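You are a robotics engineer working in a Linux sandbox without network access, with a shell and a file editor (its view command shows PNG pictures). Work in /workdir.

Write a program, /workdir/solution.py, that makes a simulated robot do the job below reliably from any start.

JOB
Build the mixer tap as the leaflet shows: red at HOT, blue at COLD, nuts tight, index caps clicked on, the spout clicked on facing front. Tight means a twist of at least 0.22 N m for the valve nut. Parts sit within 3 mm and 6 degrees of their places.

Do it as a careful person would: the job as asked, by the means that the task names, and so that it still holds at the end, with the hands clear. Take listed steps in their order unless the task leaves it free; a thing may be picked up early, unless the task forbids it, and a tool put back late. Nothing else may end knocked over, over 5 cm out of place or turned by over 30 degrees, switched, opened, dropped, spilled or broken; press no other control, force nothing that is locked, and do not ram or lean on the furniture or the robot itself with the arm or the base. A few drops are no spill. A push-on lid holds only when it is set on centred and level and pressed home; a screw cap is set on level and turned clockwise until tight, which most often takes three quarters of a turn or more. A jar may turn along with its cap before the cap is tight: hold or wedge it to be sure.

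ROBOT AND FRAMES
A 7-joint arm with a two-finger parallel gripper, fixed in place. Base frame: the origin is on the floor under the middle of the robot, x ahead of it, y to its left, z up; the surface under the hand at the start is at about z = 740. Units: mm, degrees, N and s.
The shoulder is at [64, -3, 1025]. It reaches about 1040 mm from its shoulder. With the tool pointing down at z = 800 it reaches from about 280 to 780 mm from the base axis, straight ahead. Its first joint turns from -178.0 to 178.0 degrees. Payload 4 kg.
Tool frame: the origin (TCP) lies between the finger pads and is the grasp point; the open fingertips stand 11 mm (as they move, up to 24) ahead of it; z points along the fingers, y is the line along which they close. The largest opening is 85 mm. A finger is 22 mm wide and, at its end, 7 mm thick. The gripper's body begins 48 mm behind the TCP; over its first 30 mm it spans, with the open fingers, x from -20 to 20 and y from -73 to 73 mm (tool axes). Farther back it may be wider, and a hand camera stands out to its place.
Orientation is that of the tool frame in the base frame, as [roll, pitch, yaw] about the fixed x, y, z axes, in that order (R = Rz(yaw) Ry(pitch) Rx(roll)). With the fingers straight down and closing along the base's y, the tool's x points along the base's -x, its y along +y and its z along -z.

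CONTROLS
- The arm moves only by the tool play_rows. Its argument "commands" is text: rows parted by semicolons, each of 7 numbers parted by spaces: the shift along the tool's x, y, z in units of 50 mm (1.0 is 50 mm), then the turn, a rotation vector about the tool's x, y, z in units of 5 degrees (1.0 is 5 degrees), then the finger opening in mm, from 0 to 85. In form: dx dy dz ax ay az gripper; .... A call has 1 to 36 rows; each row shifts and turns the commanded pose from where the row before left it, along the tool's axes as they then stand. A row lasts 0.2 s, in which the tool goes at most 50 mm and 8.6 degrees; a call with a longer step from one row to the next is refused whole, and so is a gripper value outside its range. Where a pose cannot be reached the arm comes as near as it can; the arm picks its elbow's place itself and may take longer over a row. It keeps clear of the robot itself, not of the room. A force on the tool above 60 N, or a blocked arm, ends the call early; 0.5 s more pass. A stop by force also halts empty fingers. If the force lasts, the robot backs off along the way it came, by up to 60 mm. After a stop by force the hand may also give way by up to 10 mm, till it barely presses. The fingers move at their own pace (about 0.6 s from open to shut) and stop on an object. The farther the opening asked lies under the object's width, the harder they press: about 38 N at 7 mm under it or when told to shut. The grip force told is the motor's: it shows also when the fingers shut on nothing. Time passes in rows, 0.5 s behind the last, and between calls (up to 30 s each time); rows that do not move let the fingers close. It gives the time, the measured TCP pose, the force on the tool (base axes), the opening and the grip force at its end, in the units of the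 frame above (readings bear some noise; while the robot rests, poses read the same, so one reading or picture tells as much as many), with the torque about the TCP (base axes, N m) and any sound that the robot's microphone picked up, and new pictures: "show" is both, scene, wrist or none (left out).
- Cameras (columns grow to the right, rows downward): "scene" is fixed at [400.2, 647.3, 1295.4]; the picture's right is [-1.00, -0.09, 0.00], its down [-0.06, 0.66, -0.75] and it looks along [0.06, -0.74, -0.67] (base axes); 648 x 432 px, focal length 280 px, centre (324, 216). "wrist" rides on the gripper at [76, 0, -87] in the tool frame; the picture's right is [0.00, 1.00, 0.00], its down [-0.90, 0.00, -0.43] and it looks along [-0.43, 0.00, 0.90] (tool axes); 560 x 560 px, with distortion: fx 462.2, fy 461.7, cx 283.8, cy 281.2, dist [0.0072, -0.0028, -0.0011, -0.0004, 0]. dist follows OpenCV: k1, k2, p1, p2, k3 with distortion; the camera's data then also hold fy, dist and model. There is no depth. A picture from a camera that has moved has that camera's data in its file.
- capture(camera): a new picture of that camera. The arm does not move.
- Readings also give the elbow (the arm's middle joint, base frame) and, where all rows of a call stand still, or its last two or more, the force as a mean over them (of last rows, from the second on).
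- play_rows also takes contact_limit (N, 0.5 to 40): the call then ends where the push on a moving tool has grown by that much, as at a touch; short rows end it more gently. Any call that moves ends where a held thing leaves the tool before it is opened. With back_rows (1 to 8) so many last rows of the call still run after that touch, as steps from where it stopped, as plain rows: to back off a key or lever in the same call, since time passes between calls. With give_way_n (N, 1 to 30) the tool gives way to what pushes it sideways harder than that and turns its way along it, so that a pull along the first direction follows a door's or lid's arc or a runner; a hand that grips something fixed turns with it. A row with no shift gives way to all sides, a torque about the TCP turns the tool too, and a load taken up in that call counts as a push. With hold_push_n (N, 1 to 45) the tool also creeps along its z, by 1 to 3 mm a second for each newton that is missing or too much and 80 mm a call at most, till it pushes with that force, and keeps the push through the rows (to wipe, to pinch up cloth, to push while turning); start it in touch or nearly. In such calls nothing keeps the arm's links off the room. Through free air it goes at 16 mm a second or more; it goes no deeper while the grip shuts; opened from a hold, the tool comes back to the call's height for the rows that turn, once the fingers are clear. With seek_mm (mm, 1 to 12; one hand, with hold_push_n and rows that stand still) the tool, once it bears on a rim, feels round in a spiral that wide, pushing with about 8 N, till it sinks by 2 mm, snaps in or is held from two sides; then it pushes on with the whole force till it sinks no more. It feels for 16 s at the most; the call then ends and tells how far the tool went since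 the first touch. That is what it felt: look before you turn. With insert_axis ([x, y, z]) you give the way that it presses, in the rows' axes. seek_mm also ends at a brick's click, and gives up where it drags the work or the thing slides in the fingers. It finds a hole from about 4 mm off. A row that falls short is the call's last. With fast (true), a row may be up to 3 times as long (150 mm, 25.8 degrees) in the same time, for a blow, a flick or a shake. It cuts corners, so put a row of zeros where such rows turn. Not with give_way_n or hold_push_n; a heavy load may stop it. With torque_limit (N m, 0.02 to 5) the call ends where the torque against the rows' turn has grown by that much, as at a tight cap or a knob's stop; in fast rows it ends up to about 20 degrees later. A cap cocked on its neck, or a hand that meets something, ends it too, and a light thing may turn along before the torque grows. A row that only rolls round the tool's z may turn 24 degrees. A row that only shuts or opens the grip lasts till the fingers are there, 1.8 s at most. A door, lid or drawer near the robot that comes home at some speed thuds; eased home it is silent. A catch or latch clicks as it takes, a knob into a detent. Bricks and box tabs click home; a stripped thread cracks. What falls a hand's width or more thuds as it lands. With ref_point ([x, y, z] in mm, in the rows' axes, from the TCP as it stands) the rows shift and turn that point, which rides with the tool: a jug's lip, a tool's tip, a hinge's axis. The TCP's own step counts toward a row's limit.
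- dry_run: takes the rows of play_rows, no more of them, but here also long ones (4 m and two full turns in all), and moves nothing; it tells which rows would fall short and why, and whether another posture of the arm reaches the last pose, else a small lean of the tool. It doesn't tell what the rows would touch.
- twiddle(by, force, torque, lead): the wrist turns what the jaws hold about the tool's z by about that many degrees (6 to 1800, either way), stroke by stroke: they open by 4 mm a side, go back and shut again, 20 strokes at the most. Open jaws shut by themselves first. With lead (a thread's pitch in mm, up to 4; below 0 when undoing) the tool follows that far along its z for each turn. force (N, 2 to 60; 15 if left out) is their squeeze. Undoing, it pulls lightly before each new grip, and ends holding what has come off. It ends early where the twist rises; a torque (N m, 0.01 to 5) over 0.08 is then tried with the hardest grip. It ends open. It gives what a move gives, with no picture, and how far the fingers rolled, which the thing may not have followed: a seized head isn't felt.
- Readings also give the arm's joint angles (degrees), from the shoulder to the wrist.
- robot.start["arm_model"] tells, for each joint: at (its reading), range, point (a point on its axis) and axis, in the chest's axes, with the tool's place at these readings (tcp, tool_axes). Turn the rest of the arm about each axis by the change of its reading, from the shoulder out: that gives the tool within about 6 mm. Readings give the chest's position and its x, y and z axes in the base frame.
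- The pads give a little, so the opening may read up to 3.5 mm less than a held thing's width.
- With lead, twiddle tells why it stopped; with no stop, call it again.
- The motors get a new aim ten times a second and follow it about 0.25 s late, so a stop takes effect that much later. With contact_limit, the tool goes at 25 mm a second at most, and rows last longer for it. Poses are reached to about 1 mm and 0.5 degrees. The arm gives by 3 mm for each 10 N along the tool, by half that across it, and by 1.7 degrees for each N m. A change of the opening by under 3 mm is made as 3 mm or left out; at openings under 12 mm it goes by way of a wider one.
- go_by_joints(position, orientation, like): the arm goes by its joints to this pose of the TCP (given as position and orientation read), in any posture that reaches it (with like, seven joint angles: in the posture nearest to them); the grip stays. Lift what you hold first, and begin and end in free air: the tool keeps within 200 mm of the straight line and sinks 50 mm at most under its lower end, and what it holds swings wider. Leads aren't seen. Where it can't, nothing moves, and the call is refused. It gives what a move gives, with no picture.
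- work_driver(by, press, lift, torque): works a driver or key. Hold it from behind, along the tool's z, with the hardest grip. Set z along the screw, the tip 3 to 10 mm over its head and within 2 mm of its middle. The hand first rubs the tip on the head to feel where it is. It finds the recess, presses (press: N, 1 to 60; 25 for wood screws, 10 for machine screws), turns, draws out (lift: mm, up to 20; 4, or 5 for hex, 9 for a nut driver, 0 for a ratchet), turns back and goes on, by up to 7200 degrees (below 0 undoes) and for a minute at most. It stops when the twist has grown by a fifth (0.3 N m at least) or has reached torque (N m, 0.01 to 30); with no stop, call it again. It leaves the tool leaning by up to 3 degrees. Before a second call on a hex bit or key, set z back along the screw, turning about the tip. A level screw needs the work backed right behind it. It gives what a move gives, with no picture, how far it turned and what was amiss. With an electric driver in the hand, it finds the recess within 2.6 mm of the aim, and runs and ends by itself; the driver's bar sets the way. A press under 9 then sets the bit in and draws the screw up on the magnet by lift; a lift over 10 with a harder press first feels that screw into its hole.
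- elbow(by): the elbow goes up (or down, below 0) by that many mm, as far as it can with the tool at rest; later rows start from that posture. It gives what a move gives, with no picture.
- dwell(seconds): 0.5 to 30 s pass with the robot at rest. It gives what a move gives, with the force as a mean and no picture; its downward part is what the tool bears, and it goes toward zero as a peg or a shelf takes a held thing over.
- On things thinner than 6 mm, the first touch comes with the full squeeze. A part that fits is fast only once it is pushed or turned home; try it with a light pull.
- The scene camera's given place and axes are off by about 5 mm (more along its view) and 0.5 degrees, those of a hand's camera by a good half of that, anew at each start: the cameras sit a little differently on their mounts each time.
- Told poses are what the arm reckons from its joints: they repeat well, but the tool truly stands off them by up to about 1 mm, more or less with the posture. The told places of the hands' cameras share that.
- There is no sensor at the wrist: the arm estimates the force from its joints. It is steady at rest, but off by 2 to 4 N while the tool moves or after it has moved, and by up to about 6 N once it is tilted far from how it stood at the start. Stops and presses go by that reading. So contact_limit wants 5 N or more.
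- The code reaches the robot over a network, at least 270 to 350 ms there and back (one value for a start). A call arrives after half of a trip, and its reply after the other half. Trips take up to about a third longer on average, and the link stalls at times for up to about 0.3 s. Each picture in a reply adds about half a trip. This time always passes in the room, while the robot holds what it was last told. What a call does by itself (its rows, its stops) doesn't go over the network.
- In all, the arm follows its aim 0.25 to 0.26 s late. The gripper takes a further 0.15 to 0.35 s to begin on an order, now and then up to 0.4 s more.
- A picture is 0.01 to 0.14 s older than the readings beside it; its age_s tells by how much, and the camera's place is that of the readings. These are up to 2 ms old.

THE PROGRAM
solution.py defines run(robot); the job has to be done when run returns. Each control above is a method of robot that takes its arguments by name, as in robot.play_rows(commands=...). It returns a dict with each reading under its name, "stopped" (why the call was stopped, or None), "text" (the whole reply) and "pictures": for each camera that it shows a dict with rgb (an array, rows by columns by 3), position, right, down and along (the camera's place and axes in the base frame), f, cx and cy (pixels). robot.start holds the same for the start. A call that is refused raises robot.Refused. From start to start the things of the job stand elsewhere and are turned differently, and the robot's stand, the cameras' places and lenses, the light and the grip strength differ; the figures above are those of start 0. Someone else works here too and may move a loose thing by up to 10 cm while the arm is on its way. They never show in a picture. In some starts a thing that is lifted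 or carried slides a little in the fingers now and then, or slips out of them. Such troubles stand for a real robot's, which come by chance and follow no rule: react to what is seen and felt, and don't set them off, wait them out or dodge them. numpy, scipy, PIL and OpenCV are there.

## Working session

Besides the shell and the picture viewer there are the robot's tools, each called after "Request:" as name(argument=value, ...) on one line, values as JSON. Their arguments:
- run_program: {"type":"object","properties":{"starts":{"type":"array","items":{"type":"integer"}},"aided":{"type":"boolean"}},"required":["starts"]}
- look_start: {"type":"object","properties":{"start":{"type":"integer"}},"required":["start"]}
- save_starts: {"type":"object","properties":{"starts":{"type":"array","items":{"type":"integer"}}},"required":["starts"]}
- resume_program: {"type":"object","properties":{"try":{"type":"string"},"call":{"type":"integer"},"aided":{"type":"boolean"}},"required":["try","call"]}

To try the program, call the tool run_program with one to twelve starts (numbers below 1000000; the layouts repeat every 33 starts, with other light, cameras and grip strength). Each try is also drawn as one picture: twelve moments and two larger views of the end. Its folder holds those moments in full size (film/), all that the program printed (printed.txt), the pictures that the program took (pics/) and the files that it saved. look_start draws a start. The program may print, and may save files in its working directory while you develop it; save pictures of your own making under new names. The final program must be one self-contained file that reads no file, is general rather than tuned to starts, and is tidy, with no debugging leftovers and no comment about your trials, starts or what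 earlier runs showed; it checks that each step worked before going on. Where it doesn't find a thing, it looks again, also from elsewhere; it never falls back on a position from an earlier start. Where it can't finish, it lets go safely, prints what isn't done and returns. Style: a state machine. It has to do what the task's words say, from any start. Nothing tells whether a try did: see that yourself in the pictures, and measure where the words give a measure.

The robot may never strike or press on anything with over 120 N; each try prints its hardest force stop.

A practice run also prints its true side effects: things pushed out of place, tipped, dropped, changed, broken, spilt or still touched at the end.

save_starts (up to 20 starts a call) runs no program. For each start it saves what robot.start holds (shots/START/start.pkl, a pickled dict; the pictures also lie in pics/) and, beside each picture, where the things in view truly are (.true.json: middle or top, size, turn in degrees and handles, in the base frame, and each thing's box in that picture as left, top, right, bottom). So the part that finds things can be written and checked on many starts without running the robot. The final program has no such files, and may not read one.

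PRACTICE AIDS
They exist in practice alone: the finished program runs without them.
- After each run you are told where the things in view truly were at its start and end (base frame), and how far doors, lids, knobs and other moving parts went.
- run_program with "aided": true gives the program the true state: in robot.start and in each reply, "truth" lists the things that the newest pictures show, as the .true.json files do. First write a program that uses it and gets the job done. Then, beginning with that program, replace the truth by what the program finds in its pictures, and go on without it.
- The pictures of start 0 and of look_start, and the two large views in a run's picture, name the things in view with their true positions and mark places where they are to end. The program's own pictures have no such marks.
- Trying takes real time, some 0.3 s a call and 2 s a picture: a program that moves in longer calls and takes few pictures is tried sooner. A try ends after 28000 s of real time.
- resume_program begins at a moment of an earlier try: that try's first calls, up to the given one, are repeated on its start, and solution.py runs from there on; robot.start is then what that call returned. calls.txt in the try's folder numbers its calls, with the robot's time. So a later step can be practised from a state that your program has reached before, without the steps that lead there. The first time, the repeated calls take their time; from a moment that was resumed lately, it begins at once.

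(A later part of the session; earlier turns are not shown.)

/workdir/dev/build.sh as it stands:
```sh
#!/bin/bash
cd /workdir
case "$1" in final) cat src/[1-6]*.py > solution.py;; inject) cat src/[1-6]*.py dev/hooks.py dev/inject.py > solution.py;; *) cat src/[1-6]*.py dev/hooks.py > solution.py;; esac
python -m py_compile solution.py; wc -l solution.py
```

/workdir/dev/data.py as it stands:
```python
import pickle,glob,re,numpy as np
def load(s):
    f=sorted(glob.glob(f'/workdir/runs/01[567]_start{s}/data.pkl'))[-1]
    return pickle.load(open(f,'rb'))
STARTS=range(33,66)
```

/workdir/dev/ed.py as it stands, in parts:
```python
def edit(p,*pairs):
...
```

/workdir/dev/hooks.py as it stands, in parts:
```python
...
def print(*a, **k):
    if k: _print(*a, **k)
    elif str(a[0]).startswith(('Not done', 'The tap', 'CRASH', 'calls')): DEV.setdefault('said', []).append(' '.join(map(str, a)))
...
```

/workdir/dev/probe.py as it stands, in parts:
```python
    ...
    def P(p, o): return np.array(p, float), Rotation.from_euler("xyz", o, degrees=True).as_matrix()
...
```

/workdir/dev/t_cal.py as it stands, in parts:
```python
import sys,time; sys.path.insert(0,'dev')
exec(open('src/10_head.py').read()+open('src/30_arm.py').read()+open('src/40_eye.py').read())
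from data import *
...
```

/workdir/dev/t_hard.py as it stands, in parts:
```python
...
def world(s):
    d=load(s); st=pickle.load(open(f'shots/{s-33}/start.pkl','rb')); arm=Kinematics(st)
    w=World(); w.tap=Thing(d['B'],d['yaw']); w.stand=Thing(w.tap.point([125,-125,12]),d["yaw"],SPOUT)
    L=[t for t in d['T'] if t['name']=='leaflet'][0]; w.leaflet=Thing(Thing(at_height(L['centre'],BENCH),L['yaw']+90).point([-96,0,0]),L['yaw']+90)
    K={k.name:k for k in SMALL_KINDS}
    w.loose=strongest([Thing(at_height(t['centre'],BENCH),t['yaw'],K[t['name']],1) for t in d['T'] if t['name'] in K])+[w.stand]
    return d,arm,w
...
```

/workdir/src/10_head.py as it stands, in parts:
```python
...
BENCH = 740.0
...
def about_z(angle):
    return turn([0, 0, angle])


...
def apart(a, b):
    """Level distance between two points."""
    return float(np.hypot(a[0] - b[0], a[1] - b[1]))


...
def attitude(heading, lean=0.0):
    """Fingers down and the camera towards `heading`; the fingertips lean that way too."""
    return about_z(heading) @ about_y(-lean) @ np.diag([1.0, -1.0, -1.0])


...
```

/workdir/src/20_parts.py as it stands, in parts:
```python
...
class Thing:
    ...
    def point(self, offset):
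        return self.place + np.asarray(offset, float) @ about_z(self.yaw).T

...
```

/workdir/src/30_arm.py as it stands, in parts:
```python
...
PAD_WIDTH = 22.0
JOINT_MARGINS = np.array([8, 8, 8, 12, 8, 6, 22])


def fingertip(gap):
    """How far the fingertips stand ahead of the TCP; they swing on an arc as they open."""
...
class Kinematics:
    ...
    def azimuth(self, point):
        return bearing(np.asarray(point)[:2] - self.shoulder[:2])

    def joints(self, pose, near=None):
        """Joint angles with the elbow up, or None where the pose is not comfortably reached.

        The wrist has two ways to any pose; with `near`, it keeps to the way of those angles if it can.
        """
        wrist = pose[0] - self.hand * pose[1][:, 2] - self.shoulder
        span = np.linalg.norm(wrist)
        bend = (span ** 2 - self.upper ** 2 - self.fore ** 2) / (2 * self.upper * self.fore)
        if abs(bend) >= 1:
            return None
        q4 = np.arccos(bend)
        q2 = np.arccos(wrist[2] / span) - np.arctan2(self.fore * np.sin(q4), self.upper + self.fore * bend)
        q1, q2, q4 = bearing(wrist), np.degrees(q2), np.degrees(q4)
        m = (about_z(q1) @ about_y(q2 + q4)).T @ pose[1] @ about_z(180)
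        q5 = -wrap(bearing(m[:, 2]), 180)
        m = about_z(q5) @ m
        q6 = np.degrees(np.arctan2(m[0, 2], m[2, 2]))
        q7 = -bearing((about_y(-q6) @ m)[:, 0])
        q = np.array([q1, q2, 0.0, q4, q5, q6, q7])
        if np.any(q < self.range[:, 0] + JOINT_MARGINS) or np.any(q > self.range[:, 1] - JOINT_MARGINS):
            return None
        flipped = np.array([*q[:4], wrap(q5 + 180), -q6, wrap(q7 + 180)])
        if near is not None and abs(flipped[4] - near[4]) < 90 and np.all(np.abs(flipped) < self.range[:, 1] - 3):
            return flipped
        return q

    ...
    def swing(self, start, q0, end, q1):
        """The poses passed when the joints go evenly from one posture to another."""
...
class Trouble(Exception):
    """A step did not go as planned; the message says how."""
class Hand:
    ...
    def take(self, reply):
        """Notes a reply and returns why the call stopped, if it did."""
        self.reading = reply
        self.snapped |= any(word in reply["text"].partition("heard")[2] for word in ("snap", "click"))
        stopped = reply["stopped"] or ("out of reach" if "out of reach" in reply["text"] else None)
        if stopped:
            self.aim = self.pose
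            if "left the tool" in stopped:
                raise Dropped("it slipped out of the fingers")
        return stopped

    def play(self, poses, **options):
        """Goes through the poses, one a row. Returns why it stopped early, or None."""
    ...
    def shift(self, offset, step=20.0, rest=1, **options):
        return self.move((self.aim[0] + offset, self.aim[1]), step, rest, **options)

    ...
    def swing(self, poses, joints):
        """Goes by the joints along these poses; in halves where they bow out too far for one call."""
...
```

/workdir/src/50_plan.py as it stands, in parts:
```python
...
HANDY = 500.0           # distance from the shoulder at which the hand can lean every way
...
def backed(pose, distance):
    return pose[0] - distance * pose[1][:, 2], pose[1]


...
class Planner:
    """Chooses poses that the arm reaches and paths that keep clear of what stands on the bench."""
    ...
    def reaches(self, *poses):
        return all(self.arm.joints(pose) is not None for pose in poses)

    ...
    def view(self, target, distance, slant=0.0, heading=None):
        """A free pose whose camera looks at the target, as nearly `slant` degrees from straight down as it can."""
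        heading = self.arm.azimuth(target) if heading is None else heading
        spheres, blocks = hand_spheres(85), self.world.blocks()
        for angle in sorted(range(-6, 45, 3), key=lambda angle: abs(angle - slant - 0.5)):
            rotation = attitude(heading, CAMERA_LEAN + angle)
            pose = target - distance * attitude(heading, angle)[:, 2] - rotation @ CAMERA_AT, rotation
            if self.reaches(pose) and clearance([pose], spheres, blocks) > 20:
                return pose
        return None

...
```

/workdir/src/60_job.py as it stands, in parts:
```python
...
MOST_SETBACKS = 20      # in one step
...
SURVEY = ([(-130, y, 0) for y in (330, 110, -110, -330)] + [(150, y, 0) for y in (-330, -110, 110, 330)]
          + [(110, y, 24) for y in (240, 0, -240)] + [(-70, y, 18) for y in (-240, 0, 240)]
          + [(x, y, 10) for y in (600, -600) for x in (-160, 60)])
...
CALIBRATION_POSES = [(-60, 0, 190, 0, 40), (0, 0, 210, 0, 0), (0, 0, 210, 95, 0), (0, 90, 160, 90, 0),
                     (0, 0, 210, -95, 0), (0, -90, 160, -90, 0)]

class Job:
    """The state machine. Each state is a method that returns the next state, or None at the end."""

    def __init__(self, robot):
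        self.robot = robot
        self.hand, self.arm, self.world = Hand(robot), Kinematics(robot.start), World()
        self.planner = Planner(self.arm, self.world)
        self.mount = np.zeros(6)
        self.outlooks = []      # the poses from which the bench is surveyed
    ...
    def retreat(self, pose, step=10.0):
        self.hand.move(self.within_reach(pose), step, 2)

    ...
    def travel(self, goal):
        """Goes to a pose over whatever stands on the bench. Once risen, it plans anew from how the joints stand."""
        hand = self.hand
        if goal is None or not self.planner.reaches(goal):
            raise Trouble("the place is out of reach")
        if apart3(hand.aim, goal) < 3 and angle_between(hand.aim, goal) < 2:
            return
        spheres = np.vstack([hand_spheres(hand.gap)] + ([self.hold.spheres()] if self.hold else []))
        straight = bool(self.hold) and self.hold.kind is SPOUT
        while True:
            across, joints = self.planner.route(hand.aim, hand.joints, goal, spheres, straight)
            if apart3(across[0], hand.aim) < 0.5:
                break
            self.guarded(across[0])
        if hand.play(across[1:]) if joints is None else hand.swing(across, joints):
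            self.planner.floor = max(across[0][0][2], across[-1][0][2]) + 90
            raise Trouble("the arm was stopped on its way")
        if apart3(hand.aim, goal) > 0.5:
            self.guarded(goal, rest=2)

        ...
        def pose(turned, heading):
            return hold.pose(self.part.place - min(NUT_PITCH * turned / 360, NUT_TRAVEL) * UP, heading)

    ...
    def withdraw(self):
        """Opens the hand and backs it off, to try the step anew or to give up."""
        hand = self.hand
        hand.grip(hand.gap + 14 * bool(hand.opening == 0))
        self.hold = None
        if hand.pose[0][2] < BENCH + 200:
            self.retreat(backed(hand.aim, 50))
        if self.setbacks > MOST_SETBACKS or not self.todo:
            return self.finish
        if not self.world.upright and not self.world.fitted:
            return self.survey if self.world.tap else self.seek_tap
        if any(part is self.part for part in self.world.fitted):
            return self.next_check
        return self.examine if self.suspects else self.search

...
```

```bash
cd /workdir && cat dev/t_hard.py | head -40; cat dev/t_all.py; cat dev/ed.py
```

```text
import sys,time,glob; sys.path.insert(0,'dev')
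exec(''.join(open(f).read() for f in sorted(glob.glob('src/[1-5]*.py'))))
from data import *
def world(s):
    d=load(s); st=pickle.load(open(f'shots/{s-33}/start.pkl','rb')); arm=Kinematics(st)
    w=World(); w.tap=Thing(d['B'],d['yaw']); w.stand=Thing(w.tap.point([125,-125,12]),d["yaw"],SPOUT)
    L=[t for t in d['T'] if t['name']=='leaflet'][0]; w.leaflet=Thing(Thing(at_height(L['centre'],BENCH),L['yaw']+90).point([-96,0,0]),L['yaw']+90)
    K={k.name:k for k in SMALL_KINDS}
    w.loose=strongest([Thing(at_height(t['centre'],BENCH),t['yaw'],K[t['name']],1) for t in d['T'] if t['name'] in K])+[w.stand]
    return d,arm,w
if __name__=='__main__':
  for s in (44,57,41):
    d,arm,w=world(s)
    print(s,'tap',w.tap.place.round(),w.tap.yaw,'stand',w.stand.place.round(),'leaflet',w.leaflet.place.round(),round(w.leaflet.yaw))
    for p in w.loose: print('   ',p.kind.name,p.place.round(),round(p.yaw))
# which parts of each layout have a direct grasp, and what happens to the others
import sys; sys.path.insert(0,'/workdir/dev')
from t_hard import *
for s in range(33,66):
    d,arm,w=world(s); P=Planner(arm,w); out=[]
    for p in w.loose:
        st='middle' if p.kind in (RING,COLLAR,SPOUT) else 'hot'
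        a=P.grasp(p,st)
        if not a:
            f=Fallen.like(p); w.loose=[q for q in w.loose if q is not p]; g=P.pick(f); dr=None if g else P.drag(f); w.loose=w.loose+[p]
            out.append((p.kind.name,p.place[:2].round().tolist(),'PICK lean %d foot %s'%(g[1].lean,g[1].foot.round()) if g else 'DRAG' if dr else 'NONE'))
        elif a.slide.any() or abs(a.hold.lean)>25 and p.kind is not SPOUT: out.append((p.kind.name,a.hold.lean,a.slide.round().tolist(),round(a.cost)))
    print(s-33,out,flush=True)
def edit(p,*pairs):
    p='/workdir/'+p; s=open(p).read()
    for a,b in pairs:
        if isinstance(a,tuple):
            i=s.index(a[0]); j=s.index(a[1],i) if a[1] else len(s); s=s[:i]+b+s[j:]
        else:
            assert s.count(a)==1,(a,s.count(a)); s=s.replace(a,b)
    open(p,'w').write(s)
```

```bash
cd /workdir && cat src/10_head.py src/20_parts.py src/48_world.py
```

```text
"""Builds the mixer tap in the leaflet's order.

The hand camera finds the tap's plate, is calibrated on it and then finds every part.
A state machine takes the parts one by one through find, grasp, carry, fit and check.
Units are mm, degrees, N and N m; poses are (position, rotation matrix) in the base frame.
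"""
import itertools
from dataclasses import dataclass

import cv2
import numpy as np
from scipy.optimize import least_squares
from scipy.spatial.transform import Rotation

BENCH = 740.0
UP = np.array([0.0, 0.0, 1.0])


# ---------------------------------------------------------------- geometry

def wrap(angle, period=360.0):
    return (angle + period / 2) % period - period / 2


def turn(vector):
    """Rotation matrix of a rotation vector in degrees."""
    return cv2.Rodrigues(np.radians(np.asarray(vector, float)))[0]


def turn_vector(matrix):
    return Rotation.from_matrix(matrix).as_rotvec(degrees=True)


def about_z(angle):
    return turn([0, 0, angle])


def about_x(angle):
    return turn([angle, 0, 0])


def about_y(angle):
    return turn([0, angle, 0])


def bearing(vector):
    return float(np.degrees(np.arctan2(vector[1], vector[0])))


def unit(vector):
    return vector / np.linalg.norm(vector, axis=-1, keepdims=True)


def at_height(point, z):
    return np.array([point[0], point[1], z], float)


def apart(a, b):
    """Level distance between two points."""
    return float(np.hypot(a[0] - b[0], a[1] - b[1]))


def apart3(a, b):
    """Distance between the positions of two poses."""
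    return float(np.linalg.norm(a[0] - b[0]))


def angle_between(a, b):
    """Angle between the rotations of two poses."""
    return float(np.linalg.norm(turn_vector(a[1].T @ b[1])))


def attitude(heading, lean=0.0):
    """Fingers down and the camera towards `heading`; the fingertips lean that way too."""
    return about_z(heading) @ about_y(-lean) @ np.diag([1.0, -1.0, -1.0])


def line(start, end, step, angle_step=6.0):
    """Poses from one pose (left out) straight to another, in steps no longer than given."""
    shift, spin = end[0] - start[0], turn_vector(start[1].T @ end[1])
    n = int(np.ceil(max(np.linalg.norm(shift) / step, np.linalg.norm(spin) / angle_step, 1)))
    return [(start[0] + shift * k / n, start[1] @ turn(spin * k / n)) for k in range(1, n + 1)]


# ---------------------------------------------------------------- the tap and its parts

@dataclass(frozen=True)
class Kind:
    """A kind of part. Heights count from its foot, those of its place on the tap from the bench."""
    name: str
    shape: tuple    # (radius, top) of the upright cylinders that enclose it
    rims: tuple     # (height, radius) of the level circles that show from above
    width: float    # gap of the fingers on it
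    tips: float     # height of the fingertips on it
    entry: float    # height of its foot where it would stick if it were off centre
    seat: float     # height of its foot where it comes to rest
    straddle: float  # gap at which the fingertips land on its top once it is fitted
    colour: str = ""

    @property
    def height(self):
        return max(top for _, top in self.shape)

    @property
    def waist(self):
        """The height at which it is gripped when it has fallen."""
        return RISER - 9 if self.name == "spout" else self.shape[0][1] / 2

    @property
    def girth(self):
        """The gap of the fingers on it when it has fallen."""
        return self.width if self.name == "spout" else 2 * self.shape[0][0] - 0.5

    @property
    def slack(self):
        """How far it can slide down in the fingers and still be held."""
        return min(self.height - self.tips - 5, 28)

    @property
    def clicks(self):
        return self.name.endswith(("cap", "spout"))

    def level_rims(self, foot=0.0):
        return [(0, 0, foot + height, radius) for height, radius in self.rims]


RED_VALVE, BLUE_VALVE = (Kind(f"{colour} valve", ((11.2, 20), (5, 62)), ((20, 11), (61.5, 4.4)),
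                              10, 28, 74, 54, 0, colour) for colour in ("red", "blue"))
NUT = Kind("valve nut", ((20.6, 16),), ((16, 20.5), (16, 5.2)), 40.3, 3, 103, 68, 18)
SHROUD = Kind("valve shroud", ((25.2, 26),), ((26, 24.9), (26, 5.5)), 49, 8, 92, 60, 18)
HANDLE = Kind("cross handle", ((29, 21),), ((21, 11.4), (21, 5.3)), 33, 5, 116, 86, 16)
RED_CAP, BLUE_CAP = (Kind(f"{colour} index cap", ((9.5, 14),), ((13, 8.5),), 18.9, 3, 116, 107.3, 0, colour)
                     for colour in ("red", "blue"))
RING = Kind("bearing ring", ((17.6, 9),), ((9, 17.6), (8.5, 10.8)), 34.6, 2, 110, 68, 26)
COLLAR = Kind("spout collar", ((22, 14),), ((14, 21.8), (14, 11)), 43.8, 3, 110, 68, 28)
SPOUT = Kind("spout", ((14.5, 34), (10, 99)), (), 19.6, 70, 110, 82, 0)

STEPS = [(RED_VALVE, "hot"), (BLUE_VALVE, "cold"), (NUT, "hot"), (NUT, "cold"),
         (SHROUD, "hot"), (SHROUD, "cold"), (HANDLE, "hot"), (HANDLE, "cold"),
         (RED_CAP, "hot"), (BLUE_CAP, "cold"), (RING, "middle"), (COLLAR, "middle"), (SPOUT, "middle")]
SMALL_KINDS = [RED_VALVE, BLUE_VALVE, NUT, SHROUD, HANDLE, RED_CAP, BLUE_CAP, RING, COLLAR]

# The body in the frame of its plate: x to the back, y to the left. Rims are (x, y, height, radius).
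SOCKET_Y, PLATE_HEIGHT = 90.0, 12.0
SOCKET_RIMS = [(0, 0, 74, 16), (0, 0, 74, 12.5), (0, 0, 60, 25)]
SPIGOT_RIMS = [(0, 0, 110, 8.5), (0, 0, 68, 22)]
PLATE_SCREWS = [(x, y, 13, 4) for x in (-42, 42) for y in (-138, 138)]
BODY_RIMS = ([(0, y, h, r) for y in (-SOCKET_Y, SOCKET_Y) for _, _, h, r in SOCKET_RIMS]
             + SPIGOT_RIMS + PLATE_SCREWS)
LABEL = (-43.0, 11.0)      # x and height of the HOT and COLD labels
ARM_HEIGHT = 11.7          # of a handle's four arms
NUT_PITCH, NUT_TRAVEL, NUT_TORQUE = 1.5, 5.0, 0.35

# The spout rises from its foot and arches over along its y axis; its stand is measured from that foot.
STAND_HEIGHT, RISER, ARCH, TUBE = 12.0, 99.0, 60.4, 9.8

LEAFLET_WIDTH, LEAFLET_HEIGHT, LEAFLET_SLOPE = 420.0, 265.0, 0.45


def column(x, y, radius, top, foot=0.0):
    """Obstacles are upright blocks with round corners: x, y, radius, foot, top, half sides and yaw."""
    return x, y, radius, foot, top, 0, 0, 0


def slab(xs, ys, top):
    return np.mean(xs), np.mean(ys), 0, -20, top, np.ptp(xs) / 2, np.ptp(ys) / 2, 0


def on_arch(bend):
    """The middle of the spout's tube where it has bent by this angle."""
    return np.array([0, ARCH, RISER]) - about_x(-bend) @ [0, ARCH, 0]


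def part_blocks(kind):
    """A part as blocks about its own foot; the spout's arch runs along y."""
    blocks = [column(0, 0, radius, top) for radius, top in kind.shape]
    if kind is SPOUT:
        blocks += [column(x, y, 10.5, z + 10, z - 10) for x, y, z in map(on_arch, range(10, 181, 10))]
        blocks.append(column(0, 2 * ARCH, 13, 100, 70))
    return blocks


BODY_BLOCKS = ([slab((-55, 55), (-150, 150), PLATE_HEIGHT), slab((-13, 13), (-70, 70), 55)]
               + [column(0, y, r, top) for y in (-SOCKET_Y, SOCKET_Y) for r, top in ((25, 60), (16.5, 74))]
               + [column(0, 0, 22, 68), column(0, 0, 10.5, 110)])
STAND_BLOCKS = [slab((-25, 25), (-25, 145), 0), column(0, 0, 10, 28), column(0, 2 * ARCH, 13, 74)]
LEAFLET_LEVELS = [0, 4, 8, 13, 19, 26, 35, *range(45, int(LEAFLET_HEIGHT) + 1, 20)]
LEAFLET_BLOCKS = [slab((LEAFLET_SLOPE * foot - min(foot / 10, 5), 190), (-4 - LEAFLET_WIDTH / 2, LEAFLET_WIDTH / 2 + 4),
                       top) for foot, top in zip(LEAFLET_LEVELS, LEAFLET_LEVELS[1:])]


@dataclass(eq=False)
class Thing:
    """Where something stands: the middle of its foot and its turn about the upright."""
    place: np.ndarray
    yaw: float = 0.0
    kind: Kind = None
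    score: float = 0.0

    def point(self, offset):
        return self.place + np.asarray(offset, float) @ about_z(self.yaw).T

    def local(self, point):
        return (point - self.place) @ about_z(self.yaw)

    def blocks(self, blocks):
        """Blocks in the thing's own frame, carried over to the base frame."""
        blocks = np.array(blocks, float)
        blocks[:, :2] = self.point(blocks[:, :3] * [1, 1, 0])[:, :2]
        blocks[:, 3:5] += self.place[2]
        blocks[:, 7] += self.yaw
        return blocks


# ---------------------------------------------------------------- what is known of the bench

class World:
    """The tap, the spout's stand, the leaflet, the loose parts and the parts already fitted."""

    def __init__(self):
        self.tap = self.stand = self.leaflet = None
        self.hot_side = 1
        self.loose = []
        self.fitted = []
        self.upright = []       # places of loose parts that are known to stand the right way up

    def station(self, name, height=0.0):
        side = {"hot": self.hot_side, "middle": 0, "cold": -self.hot_side}[name]
        return self.tap.point([0, side * SOCKET_Y, height])

    def seated(self, kind, name):
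        """A part as it is to end on the tap. The spout's outlet then points to the front."""
        return Thing(self.station(name, kind.seat), self.tap.yaw + 90, kind)

    def fitted_at(self, kind, name):
        return next((part for part in self.fitted if part.kind is kind and apart(part.place, self.station(name)) < 6),
                    None)

    def twist(self, part):
        """How far a fitted handle or spout is turned from the way it is to stand."""
        return wrap(part.yaw - self.tap.yaw - 90, 90 if part.kind is HANDLE else 360)

    def blocks(self, without=None):
        """Everything that stands on the bench but for one part, as blocks in the base frame."""
        fixed = ((self.tap, BODY_BLOCKS), (self.stand, STAND_BLOCKS), (self.leaflet, LEAFLET_BLOCKS))
        groups = [thing.blocks(blocks) for thing, blocks in fixed if thing]
        groups += [part.blocks(part_blocks(part.kind)) for part in self.loose + self.fitted
                   if not (without and part.kind is without.kind and apart(part.place, without.place) < 6)]
        return np.vstack(groups + [[column(0, 0, 1500, BENCH - 100)]])

    def top(self, name):
        """How high a station reaches with what is fitted on it."""
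        return max(top for x, y, _, _, top, *_ in self.blocks() if apart((x, y), self.station(name)) < 2) - BENCH

    def around(self, part):
        """The blocks but for a part and what it sits on, which the fingers are made to pass closely."""
        blocks = self.blocks(without=part)
        under = (np.hypot(*(blocks[:, :2] - part.place[:2]).T) < 2) | (
            (blocks[:, 4] < part.place[2]) & (blocks[:, 2] == 0))
        return blocks[~under]

    def open_bench(self, place):
        """Whether one of the tap's parts can stand here: near the plate, but not on it, the stand or the leaflet."""
        taken = ((self.tap, (-60, -155), (60, 155)), (self.stand, (-30, -30), (30, 150)),
                 (self.leaflet, (0, -LEAFLET_WIDTH / 2), (400, LEAFLET_WIDTH / 2)))
        return abs(self.tap.local(place)[1]) < 680 and not any(
            thing and np.all((thing.local(place)[:2] > low) & (thing.local(place)[:2] < high))
            for thing, low, high in taken)

    def trusts(self, part):
        return any(apart(part.place, place) < 6 for place in self.upright)

    def clear_spot(self, kind, spots):
        """Forgets the loose parts that were taken to stand where a part with these outline spots is."""
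        def free(place):
            return np.hypot(*(np.atleast_2d(spots) - place)[:, :2].T).min() > 12.5

        self.loose = [part for part in self.loose if free(part.place) and not part.kind is kind is SPOUT]
        self.upright = [place for place in self.upright if free(place)]

    def sightings(self, view, half=340):
        """The loose parts in a view. The tap and the leaflet's drawings are masked first."""
        for name in ("hot", "middle", "cold"):
            view.hide(self.station(name) + rim_points([(0, 0, 13, 26), (0, 0, 90, 26), (0, 0, 120, 12)])[0])
        if self.leaflet:
            view.hide(self.leaflet.point([(LEAFLET_SLOPE * z + 10, side * (LEAFLET_WIDTH / 2 - 10), z)
                                          for z in (0, min(LEAFLET_HEIGHT, 0.6 * (view.position[2] - BENCH)))
                                          for side in (-1, 1)]))
        return [part for part in find_parts(view, half) if self.open_bench(part.place)]

    def take_stock(self, views):
        """Replaces the small loose parts by those in these views."""
        seen = [part for view in views for part in self.sightings(view)]
        support = [sum(other.score for other in seen if other.kind is part.kind and apart(other.place, part.place) < 6)
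                   for part in seen]
        for part, total in zip(seen, support):
            part.score += 0.2 * (total - part.score)
        self.loose = strongest(seen) + [part for part in self.loose if part.kind is SPOUT]

    def notice(self, view, half):
        """Adds the parts in a view that stand where none was known."""
        self.loose += [part for part in self.sightings(view, half)
                       if all(apart(part.place, other.place) > 25 for other in self.loose)]
```

```bash
cd /workdir && grep -H "out of reach, appr" runs/02[4-9]*/log.txt runs/03*/log.txt | grep -v 033_start130 | sed -e 's/F \[.*out of reach, approached as far as the arm can//' -e 's/runs.//' -e 's/.log.txt: *//' | cut -c1-260 | awk -F'#' '{c[$1]++; if (c[$1]<=2) print}'
```

```text
024_start89#325 play t855  aim [458.8, -155.1, 762.1] at [430.2, -169.9, 786.1] [-179.8, -53.5, 24.7] : row 6 (row 6: joint 6, 7 at its end (1 is at the shoulder); short by 9.0 mm and 0.0 degrees)
025_start92#92 play t202 {'contact_limit': 14.0} aim [711.4, 6.4, 835.9] at [703.2, 16.4, 815.3] [-162.2, 23.4, -18.5] : row 3 (row 3: joint 4 at its end (1 is at the shoulder); short by 3.0 mm and 1.0 degrees)
025_start93#90 play t215 {'contact_limit': 14.0} aim [663.2, 215.5, 839.4] at [653.3, 210.9, 813.0] [179.8, 19.2, 27.7] : row 4 (row 4: joint 4 at its end (1 is at the shoulder); short by 8.0 mm and 2.0 degrees)
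025_start95#102 play t253  aim [452.3, 216.1, 760.6] at [447.2, 219.1, 763.9] [179.4, -62.9, -17.4] : row 2 (row 2: joint 6, 7 at its end (1 is at the shoulder); short by 9.0 mm and 0.0 degrees)
030_start120#1230 play t3245  aim [619.7, -72.2, 921.6] at [622.2, -93.7, 920.0] [-175.8, -87.0, 92.0] : row 3 (row 3: joint 6 at its end (1 is at the shoulder); short by 9.0 mm and 2.0 degrees)
030_start120#1233 play t3249  aim [626.5, -121.7, 924.3] at [622.0, -96.9, 920.5] [-175.4, -86.7, 91.5] : row 1 (row 1: joint 6 at its end (1 is at the shoulder); short by 6.0 mm and 0.0 degrees)
030_start125#397 play t958  aim [494.3, -235.4, 897.4] at [503.5, -259.3, 924.5] [179.9, -43.4, 111.7] : row 5 (row 5: joint 6 at its end (1 is at the shoulder); short by 5.0 mm and 0.0 degrees)
030_start125#448 play t1106 {'contact_limit': 10.0} aim [459.7, -185.2, 803.9] at [462.5, -185.9, 767.7] [-179.6, -62.5, 20.8] : row 20 (row 20: joint 6, 7 at its end (1 is at the shoulder); short by 3.0 mm and 0.0 degrees)
032_start143#335 play t880 {'contact_limit': 14.0} aim [635.5, -160.2, 835.4] at [622.5, -156.4, 816.4] [-179.8, 27.8, -15.8] : row 3 (row 3: joint 6 at its end (1 is at the shoulder); short by 5.0 mm and 2.0 degrees)
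032_start143#392 play t1021 {'contact_limit': 14.0} aim [635.2, -160.2, 835.7] at [618.8, -155.3, 811.5] [179.9, 28.8, -16.2] : row 4 (row 4: joint 6 at its end (1 is at the shoulder); short by 8.0 mm and 3.0 degrees)
```

```bash
cd /workdir && python - <<'EOF'
exec(open('/workdir/dev/ed.py').read())
edit('src/30_arm.py',
("JOINT_MARGINS = np.array([8, 8, 8, 12, 8, 6, 22])\n", "JOINT_MARGINS = np.array([8, 8, 8, 12, 8, 6, 22])\nMOST_RECLINE = 5.0      # an upper arm that leans back farther may meet the robot's body\nOUT_OF_REACH = \"out of reach\"\n"),
("        if np.any(q < self.range[:, 0] + JOINT_MARGINS) or np.any(q > self.range[:, 1] - JOINT_MARGINS):\n",
 "        if q2 < -MOST_RECLINE or np.any(np.abs(q[:, None] - self.range).min(1) < JOINT_MARGINS):\n"),
("""("out of reach" if "out of reach" in reply["text"] else None)""", """(OUT_OF_REACH if OUT_OF_REACH in reply["text"] else None)"""))
edit('src/30_arm.py',
("        if q2 < -MOST_RECLINE or np.any(np.abs(q[:, None] - self.range).min(1) < JOINT_MARGINS):\n",
 "        if q2 < -MOST_RECLINE or np.any(np.minimum(q - self.range[:, 0], self.range[:, 1] - q) < JOINT_MARGINS):\n"))
edit('src/50_plan.py', ("range(-6, 45, 3)", "range(-21, 45, 3)"))
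edit('src/60_job.py',
("""        if hand.play(across[1:]) if joints is None else hand.swing(across, joints):
            self.planner.floor = max(across[0][0][2], across[-1][0][2]) + 90
            raise Trouble("the arm was stopped on its way")
""", """        stopped = hand.play(across[1:]) if joints is None else hand.swing(across, joints)
        if stopped:
            if stopped != OUT_OF_REACH:
                self.planner.floor = max(across[0][0][2], across[-1][0][2]) + 90
            raise Trouble("the arm was stopped on its way")
"""),
("""            self.retreat(backed(hand.aim, 50))
        if self.setbacks > MOST_SETBACKS or""", """            self.retreat(backed(hand.aim, 50))
        elif hand.pose[0][2] > BENCH + 290 and apart(hand.pose[0], self.arm.shoulder) < HANDY - 100:
            hand.shift(about_z(self.arm.azimuth(hand.pose[0])) @ [50, 0, 0])
        if self.setbacks > MOST_SETBACKS or"""))
EOF
cat > dev/t22.py <<'EOF'
import sys; sys.path.insert(0,'/workdir/dev')
from t_hard import *
src=open('/workdir/src/60_job.py').read()
exec(src[:src.index('class Job')])
for s in range(33,66):
    d,arm,w=world(s); w.loose=[]; w.leaflet=w.stand=None; P=Planner(arm,w); out=[]
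    for rec in (90,5):
        MOST_RECLINE=rec; o=''
        for x,y,sl in SURVEY:
            p=P.view(w.tap.point([x,y,0]),450,sl)
            o+='%4s'%('-' if p is None else round(np.degrees(np.arccos(-p[1][2,2]))-25.4))
        cal=sum(P.reaches((w.tap.point(p[:3]), attitude(w.tap.yaw + p[3], p[4]))) for p in CALIBRATION_POSES)
        out.append(o+' cal %d'%cal)
    if s%3==0: print(s-33,w.tap.place[:2].round()); print(out[0]); print(out[1])
EOF
export OMP_NUM_THREADS=1 OPENBLAS_NUM_THREADS=1; sed -i 's/^exec(.*src\/\[1-5\].*$/&/' dev/t_hard.py; python - <<'EOF'
s=open('/workdir/dev/t22.py').read().replace("from t_hard import *","exec(open('/workdir/dev/t_hard.py').read().split(\"if __name__\")[0])")
open('/workdir/dev/t22.py','w').write(s)
EOF
python dev/t22.py
```

```text
0 [600.  70.]
   0   0   0   0   0   0   0   0  24  24  24  15  15  18   9   9   9   9 cal 6
   0   0  -3   0   0   0   0   0  24  24  24   6   3  15   9   9   9   9 cal 6
3 [600.  20.]
   0   0   0   0   0   0   0   0  24  24  24  15  15  18   9   9   9   9 cal 6
   0   0  -3   0   0   0   0   0  24  24  24   9   3   9   9   9   9   9 cal 6
6 [ 120. -550.]
   0   0   0   0   0   0   0   0  24  24  24  15  15  18   9   9   9   9 cal 6
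   0   0  -3   0   0   0   0   0  24  24  24   6   3  15   9   9   9   9 cal 6
9 [550.  70.]
   0   0   0   0   0   0   0   0  24  21  21  12  12  15   9   9   9   9 cal 5
   0  -3  -9   0   0   0   0   0  24  21  21   0  -3   9   9   9   9   9 cal 5
12 [550.  20.]
   0   0   0   0   0   0   0   0  24  21  24  15  12  15   9   9   9   9 cal 5
   0  -6  -6   0   0   0   0   0  24  21  24   3  -3   6   9   9   9   9 cal 5
15 [650. -30.]
   0   0   0   0   3   0   0   0  24  24  24  18  15  18   9   9   9   9 cal 6
   0   0   0   0   3   0   0   0  24  24  24  18   9  15   9   9   9   9 cal 6
18 [600. -30.]
   0   0   0   0   0   0   0   0  24  24  24  18  15  15   9   9   9   9 cal 6
   0  -3   0   0   0   0   0   0  24  24  24  12   3   9   9   9   9   9 cal 6
21 [600.  70.]
   0   0   0   0   0   0   0   0  24  24  24  15  15  18   9   9   9   9 cal 6
   0   0  -3   0   0   0   0   0  24  24  24   6   3  15   9   9   9   9 cal 6
24 [600. -30.]
   0   0   0   0   0   0   0   0  24  24  24  18  15  15   9   9   9   9 cal 6
   0  -3   0   0   0   0   0   0  24  24  24  12   3   9   9   9   9   9 cal 6
27 [600.  20.]
   0   0   0   0   0   0   0   0  24  24  24  15  15  18   9   9   9   9 cal 6
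   0   0  -3   0   0   0   0   0  24  24  24   9   3   9   9   9   9   9 cal 6
30 [600.  70.]
   0   0   0   0   0   0   0   0  24  24  24  15  15  18   9   9   9   9 cal 6
   0   0  -3   0   0   0   0   0  24  24  24   6   3  15   9   9   9   9 cal 6
```

```bash
cd /workdir && python - <<'EOF'
exec(open('/workdir/dev/ed.py').read())
edit('src/60_job.py', ("[(-70, y, 18) for y in (-240, 0, 240)]", "[(-130, y, -21) for y in (-240, 0, 240)]"))
EOF
export OMP_NUM_THREADS=1 OPENBLAS_NUM_THREADS=1; python dev/t22.py | head -12; dev/build.sh; cat dev/s2.sh; cat dev/sum.sh; cat dev/inject.py
```

```text
0 [600.  70.]
   0   0   0   0   0   0   0   0  24  24  24 -21 -21 -21   9   9   9   9 cal 6
   0   0  -3   0   0   0   0   0  24  24  24 -21 -21 -21   9   9   9   9 cal 6
3 [600.  20.]
   0   0   0   0   0   0   0   0  24  24  24 -21 -21 -21   9   9   9   9 cal 6
   0   0  -3   0   0   0   0   0  24  24  24 -21 -21 -21   9   9   9   9 cal 6
6 [ 120. -550.]
   0   0   0   0   0   0   0   0  24  24  24 -21 -21 -21   9   9   9   9 cal 6
   0   0  -3   0   0   0   0   0  24  24  24 -21 -21 -21   9   9   9   9 cal 6
9 [550.  70.]
   0   0   0   0   0   0   0   0  24  21  21 -21 -21 -21   9   9   9   9 cal 5
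   0  -3  -9   0   0   0   0   0  24  21  21 -21 -21 -21   9   9   9   9 cal 5
2085 solution.py
#!/bin/bash
for d in /workdir/runs/$1*; do echo "== $(basename $d)"; grep -hE "^(COUNT_SETBACK|Traceback)|seek_mm|out of reach, a" $d/log.txt | sed 's/COUNT_SETBACK //; s/it cannot be fitted from where it lies, at a tilt of/@/; s/ degrees//; s/it was let go/DROP/; s/it slipped out of the fingers/SLIP/; s/.*seek_mm.: \([0-9]*\).*/SEEK \1/; s/.*out of reach, a.*/SHORT/; s/\(valve\|index\|cross\|bearing\) \(nut\|shroud\|cap\|handle\|ring\)/\2/; s/ middle//' | cut -c1-90 | uniq -c | awk '{if($1==1)$1=""; $1=$1; printf "%s |", $0}'; echo; done
#!/bin/bash
# summary of a run's logs
for d in /workdir/runs/$1*; do echo "== $(basename $d)"; grep -hE "^(COUNT_SETBACK|REFUSED|Traceback)|seek_mm" $d/log.txt | cut -c1-${2:-200} | uniq -c | head -12; done

# ---- experiment: let parts go on their way, to practise the recovery
INJECT = dict(done=set(), rng=None)
def inject(job):
    step = 13 - len(job.todo); hand = job.hand
    if INJECT['rng'] is None: INJECT['rng'] = np.random.default_rng(int(np.asarray(job.robot.start['pictures']['wrist']['rgb'], float).sum()))
    rng = INJECT['rng']
    if step in INJECT['done']: return
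    INJECT['done'].add(step)
    if rng.random() > CHANCE.get(job.kind.name.split()[-1], 0.4): return
    t = rng.uniform(0.0, 0.8) ** 1.5; goal = (1 - t) * job.foot() + t * job.world.station(job.station)
    goal[2] = BENCH + rng.uniform(55, 150)
    spheres = np.vstack([hand_spheres(70), job.hold.spheres()])
    pose = job.hold.pose(goal, job.access.heading)
    lean = turn([*rng.normal(0, 18 if job.kind is not SPOUT else 3, 2), 0])
    for up in range(0, 200, 10):
        p = job.arm.eased((pose[0] + up * UP, lean @ pose[1]))
        if p and clearance([p], spheres, job.world.blocks()) > 12: break
    else: return
    job.travel(p); hand.grip(job.kind.width + 14); hand.play([hand.aim] * 6)
    dlog('INJECT', job.kind.name, r1(job.foot()))
    raise Dropped('it was let go')
CHANCE = dict(valve=0.25, nut=0.3, shroud=0.3, handle=0.3, cap=0.45, ring=0.4, collar=0.3, spout=1)

def inject_fit(job):
    if job.kind in (HANDLE, SPOUT) and INJECT['rng'].random() < 0.6:
        a = INJECT['rng'].uniform(-12, 12); job.access.heading += a; dlog('INJECT twist', round(a, 1))
        job.hand.move(job.hold.pose(job.foot(), job.access.heading), 5)
```

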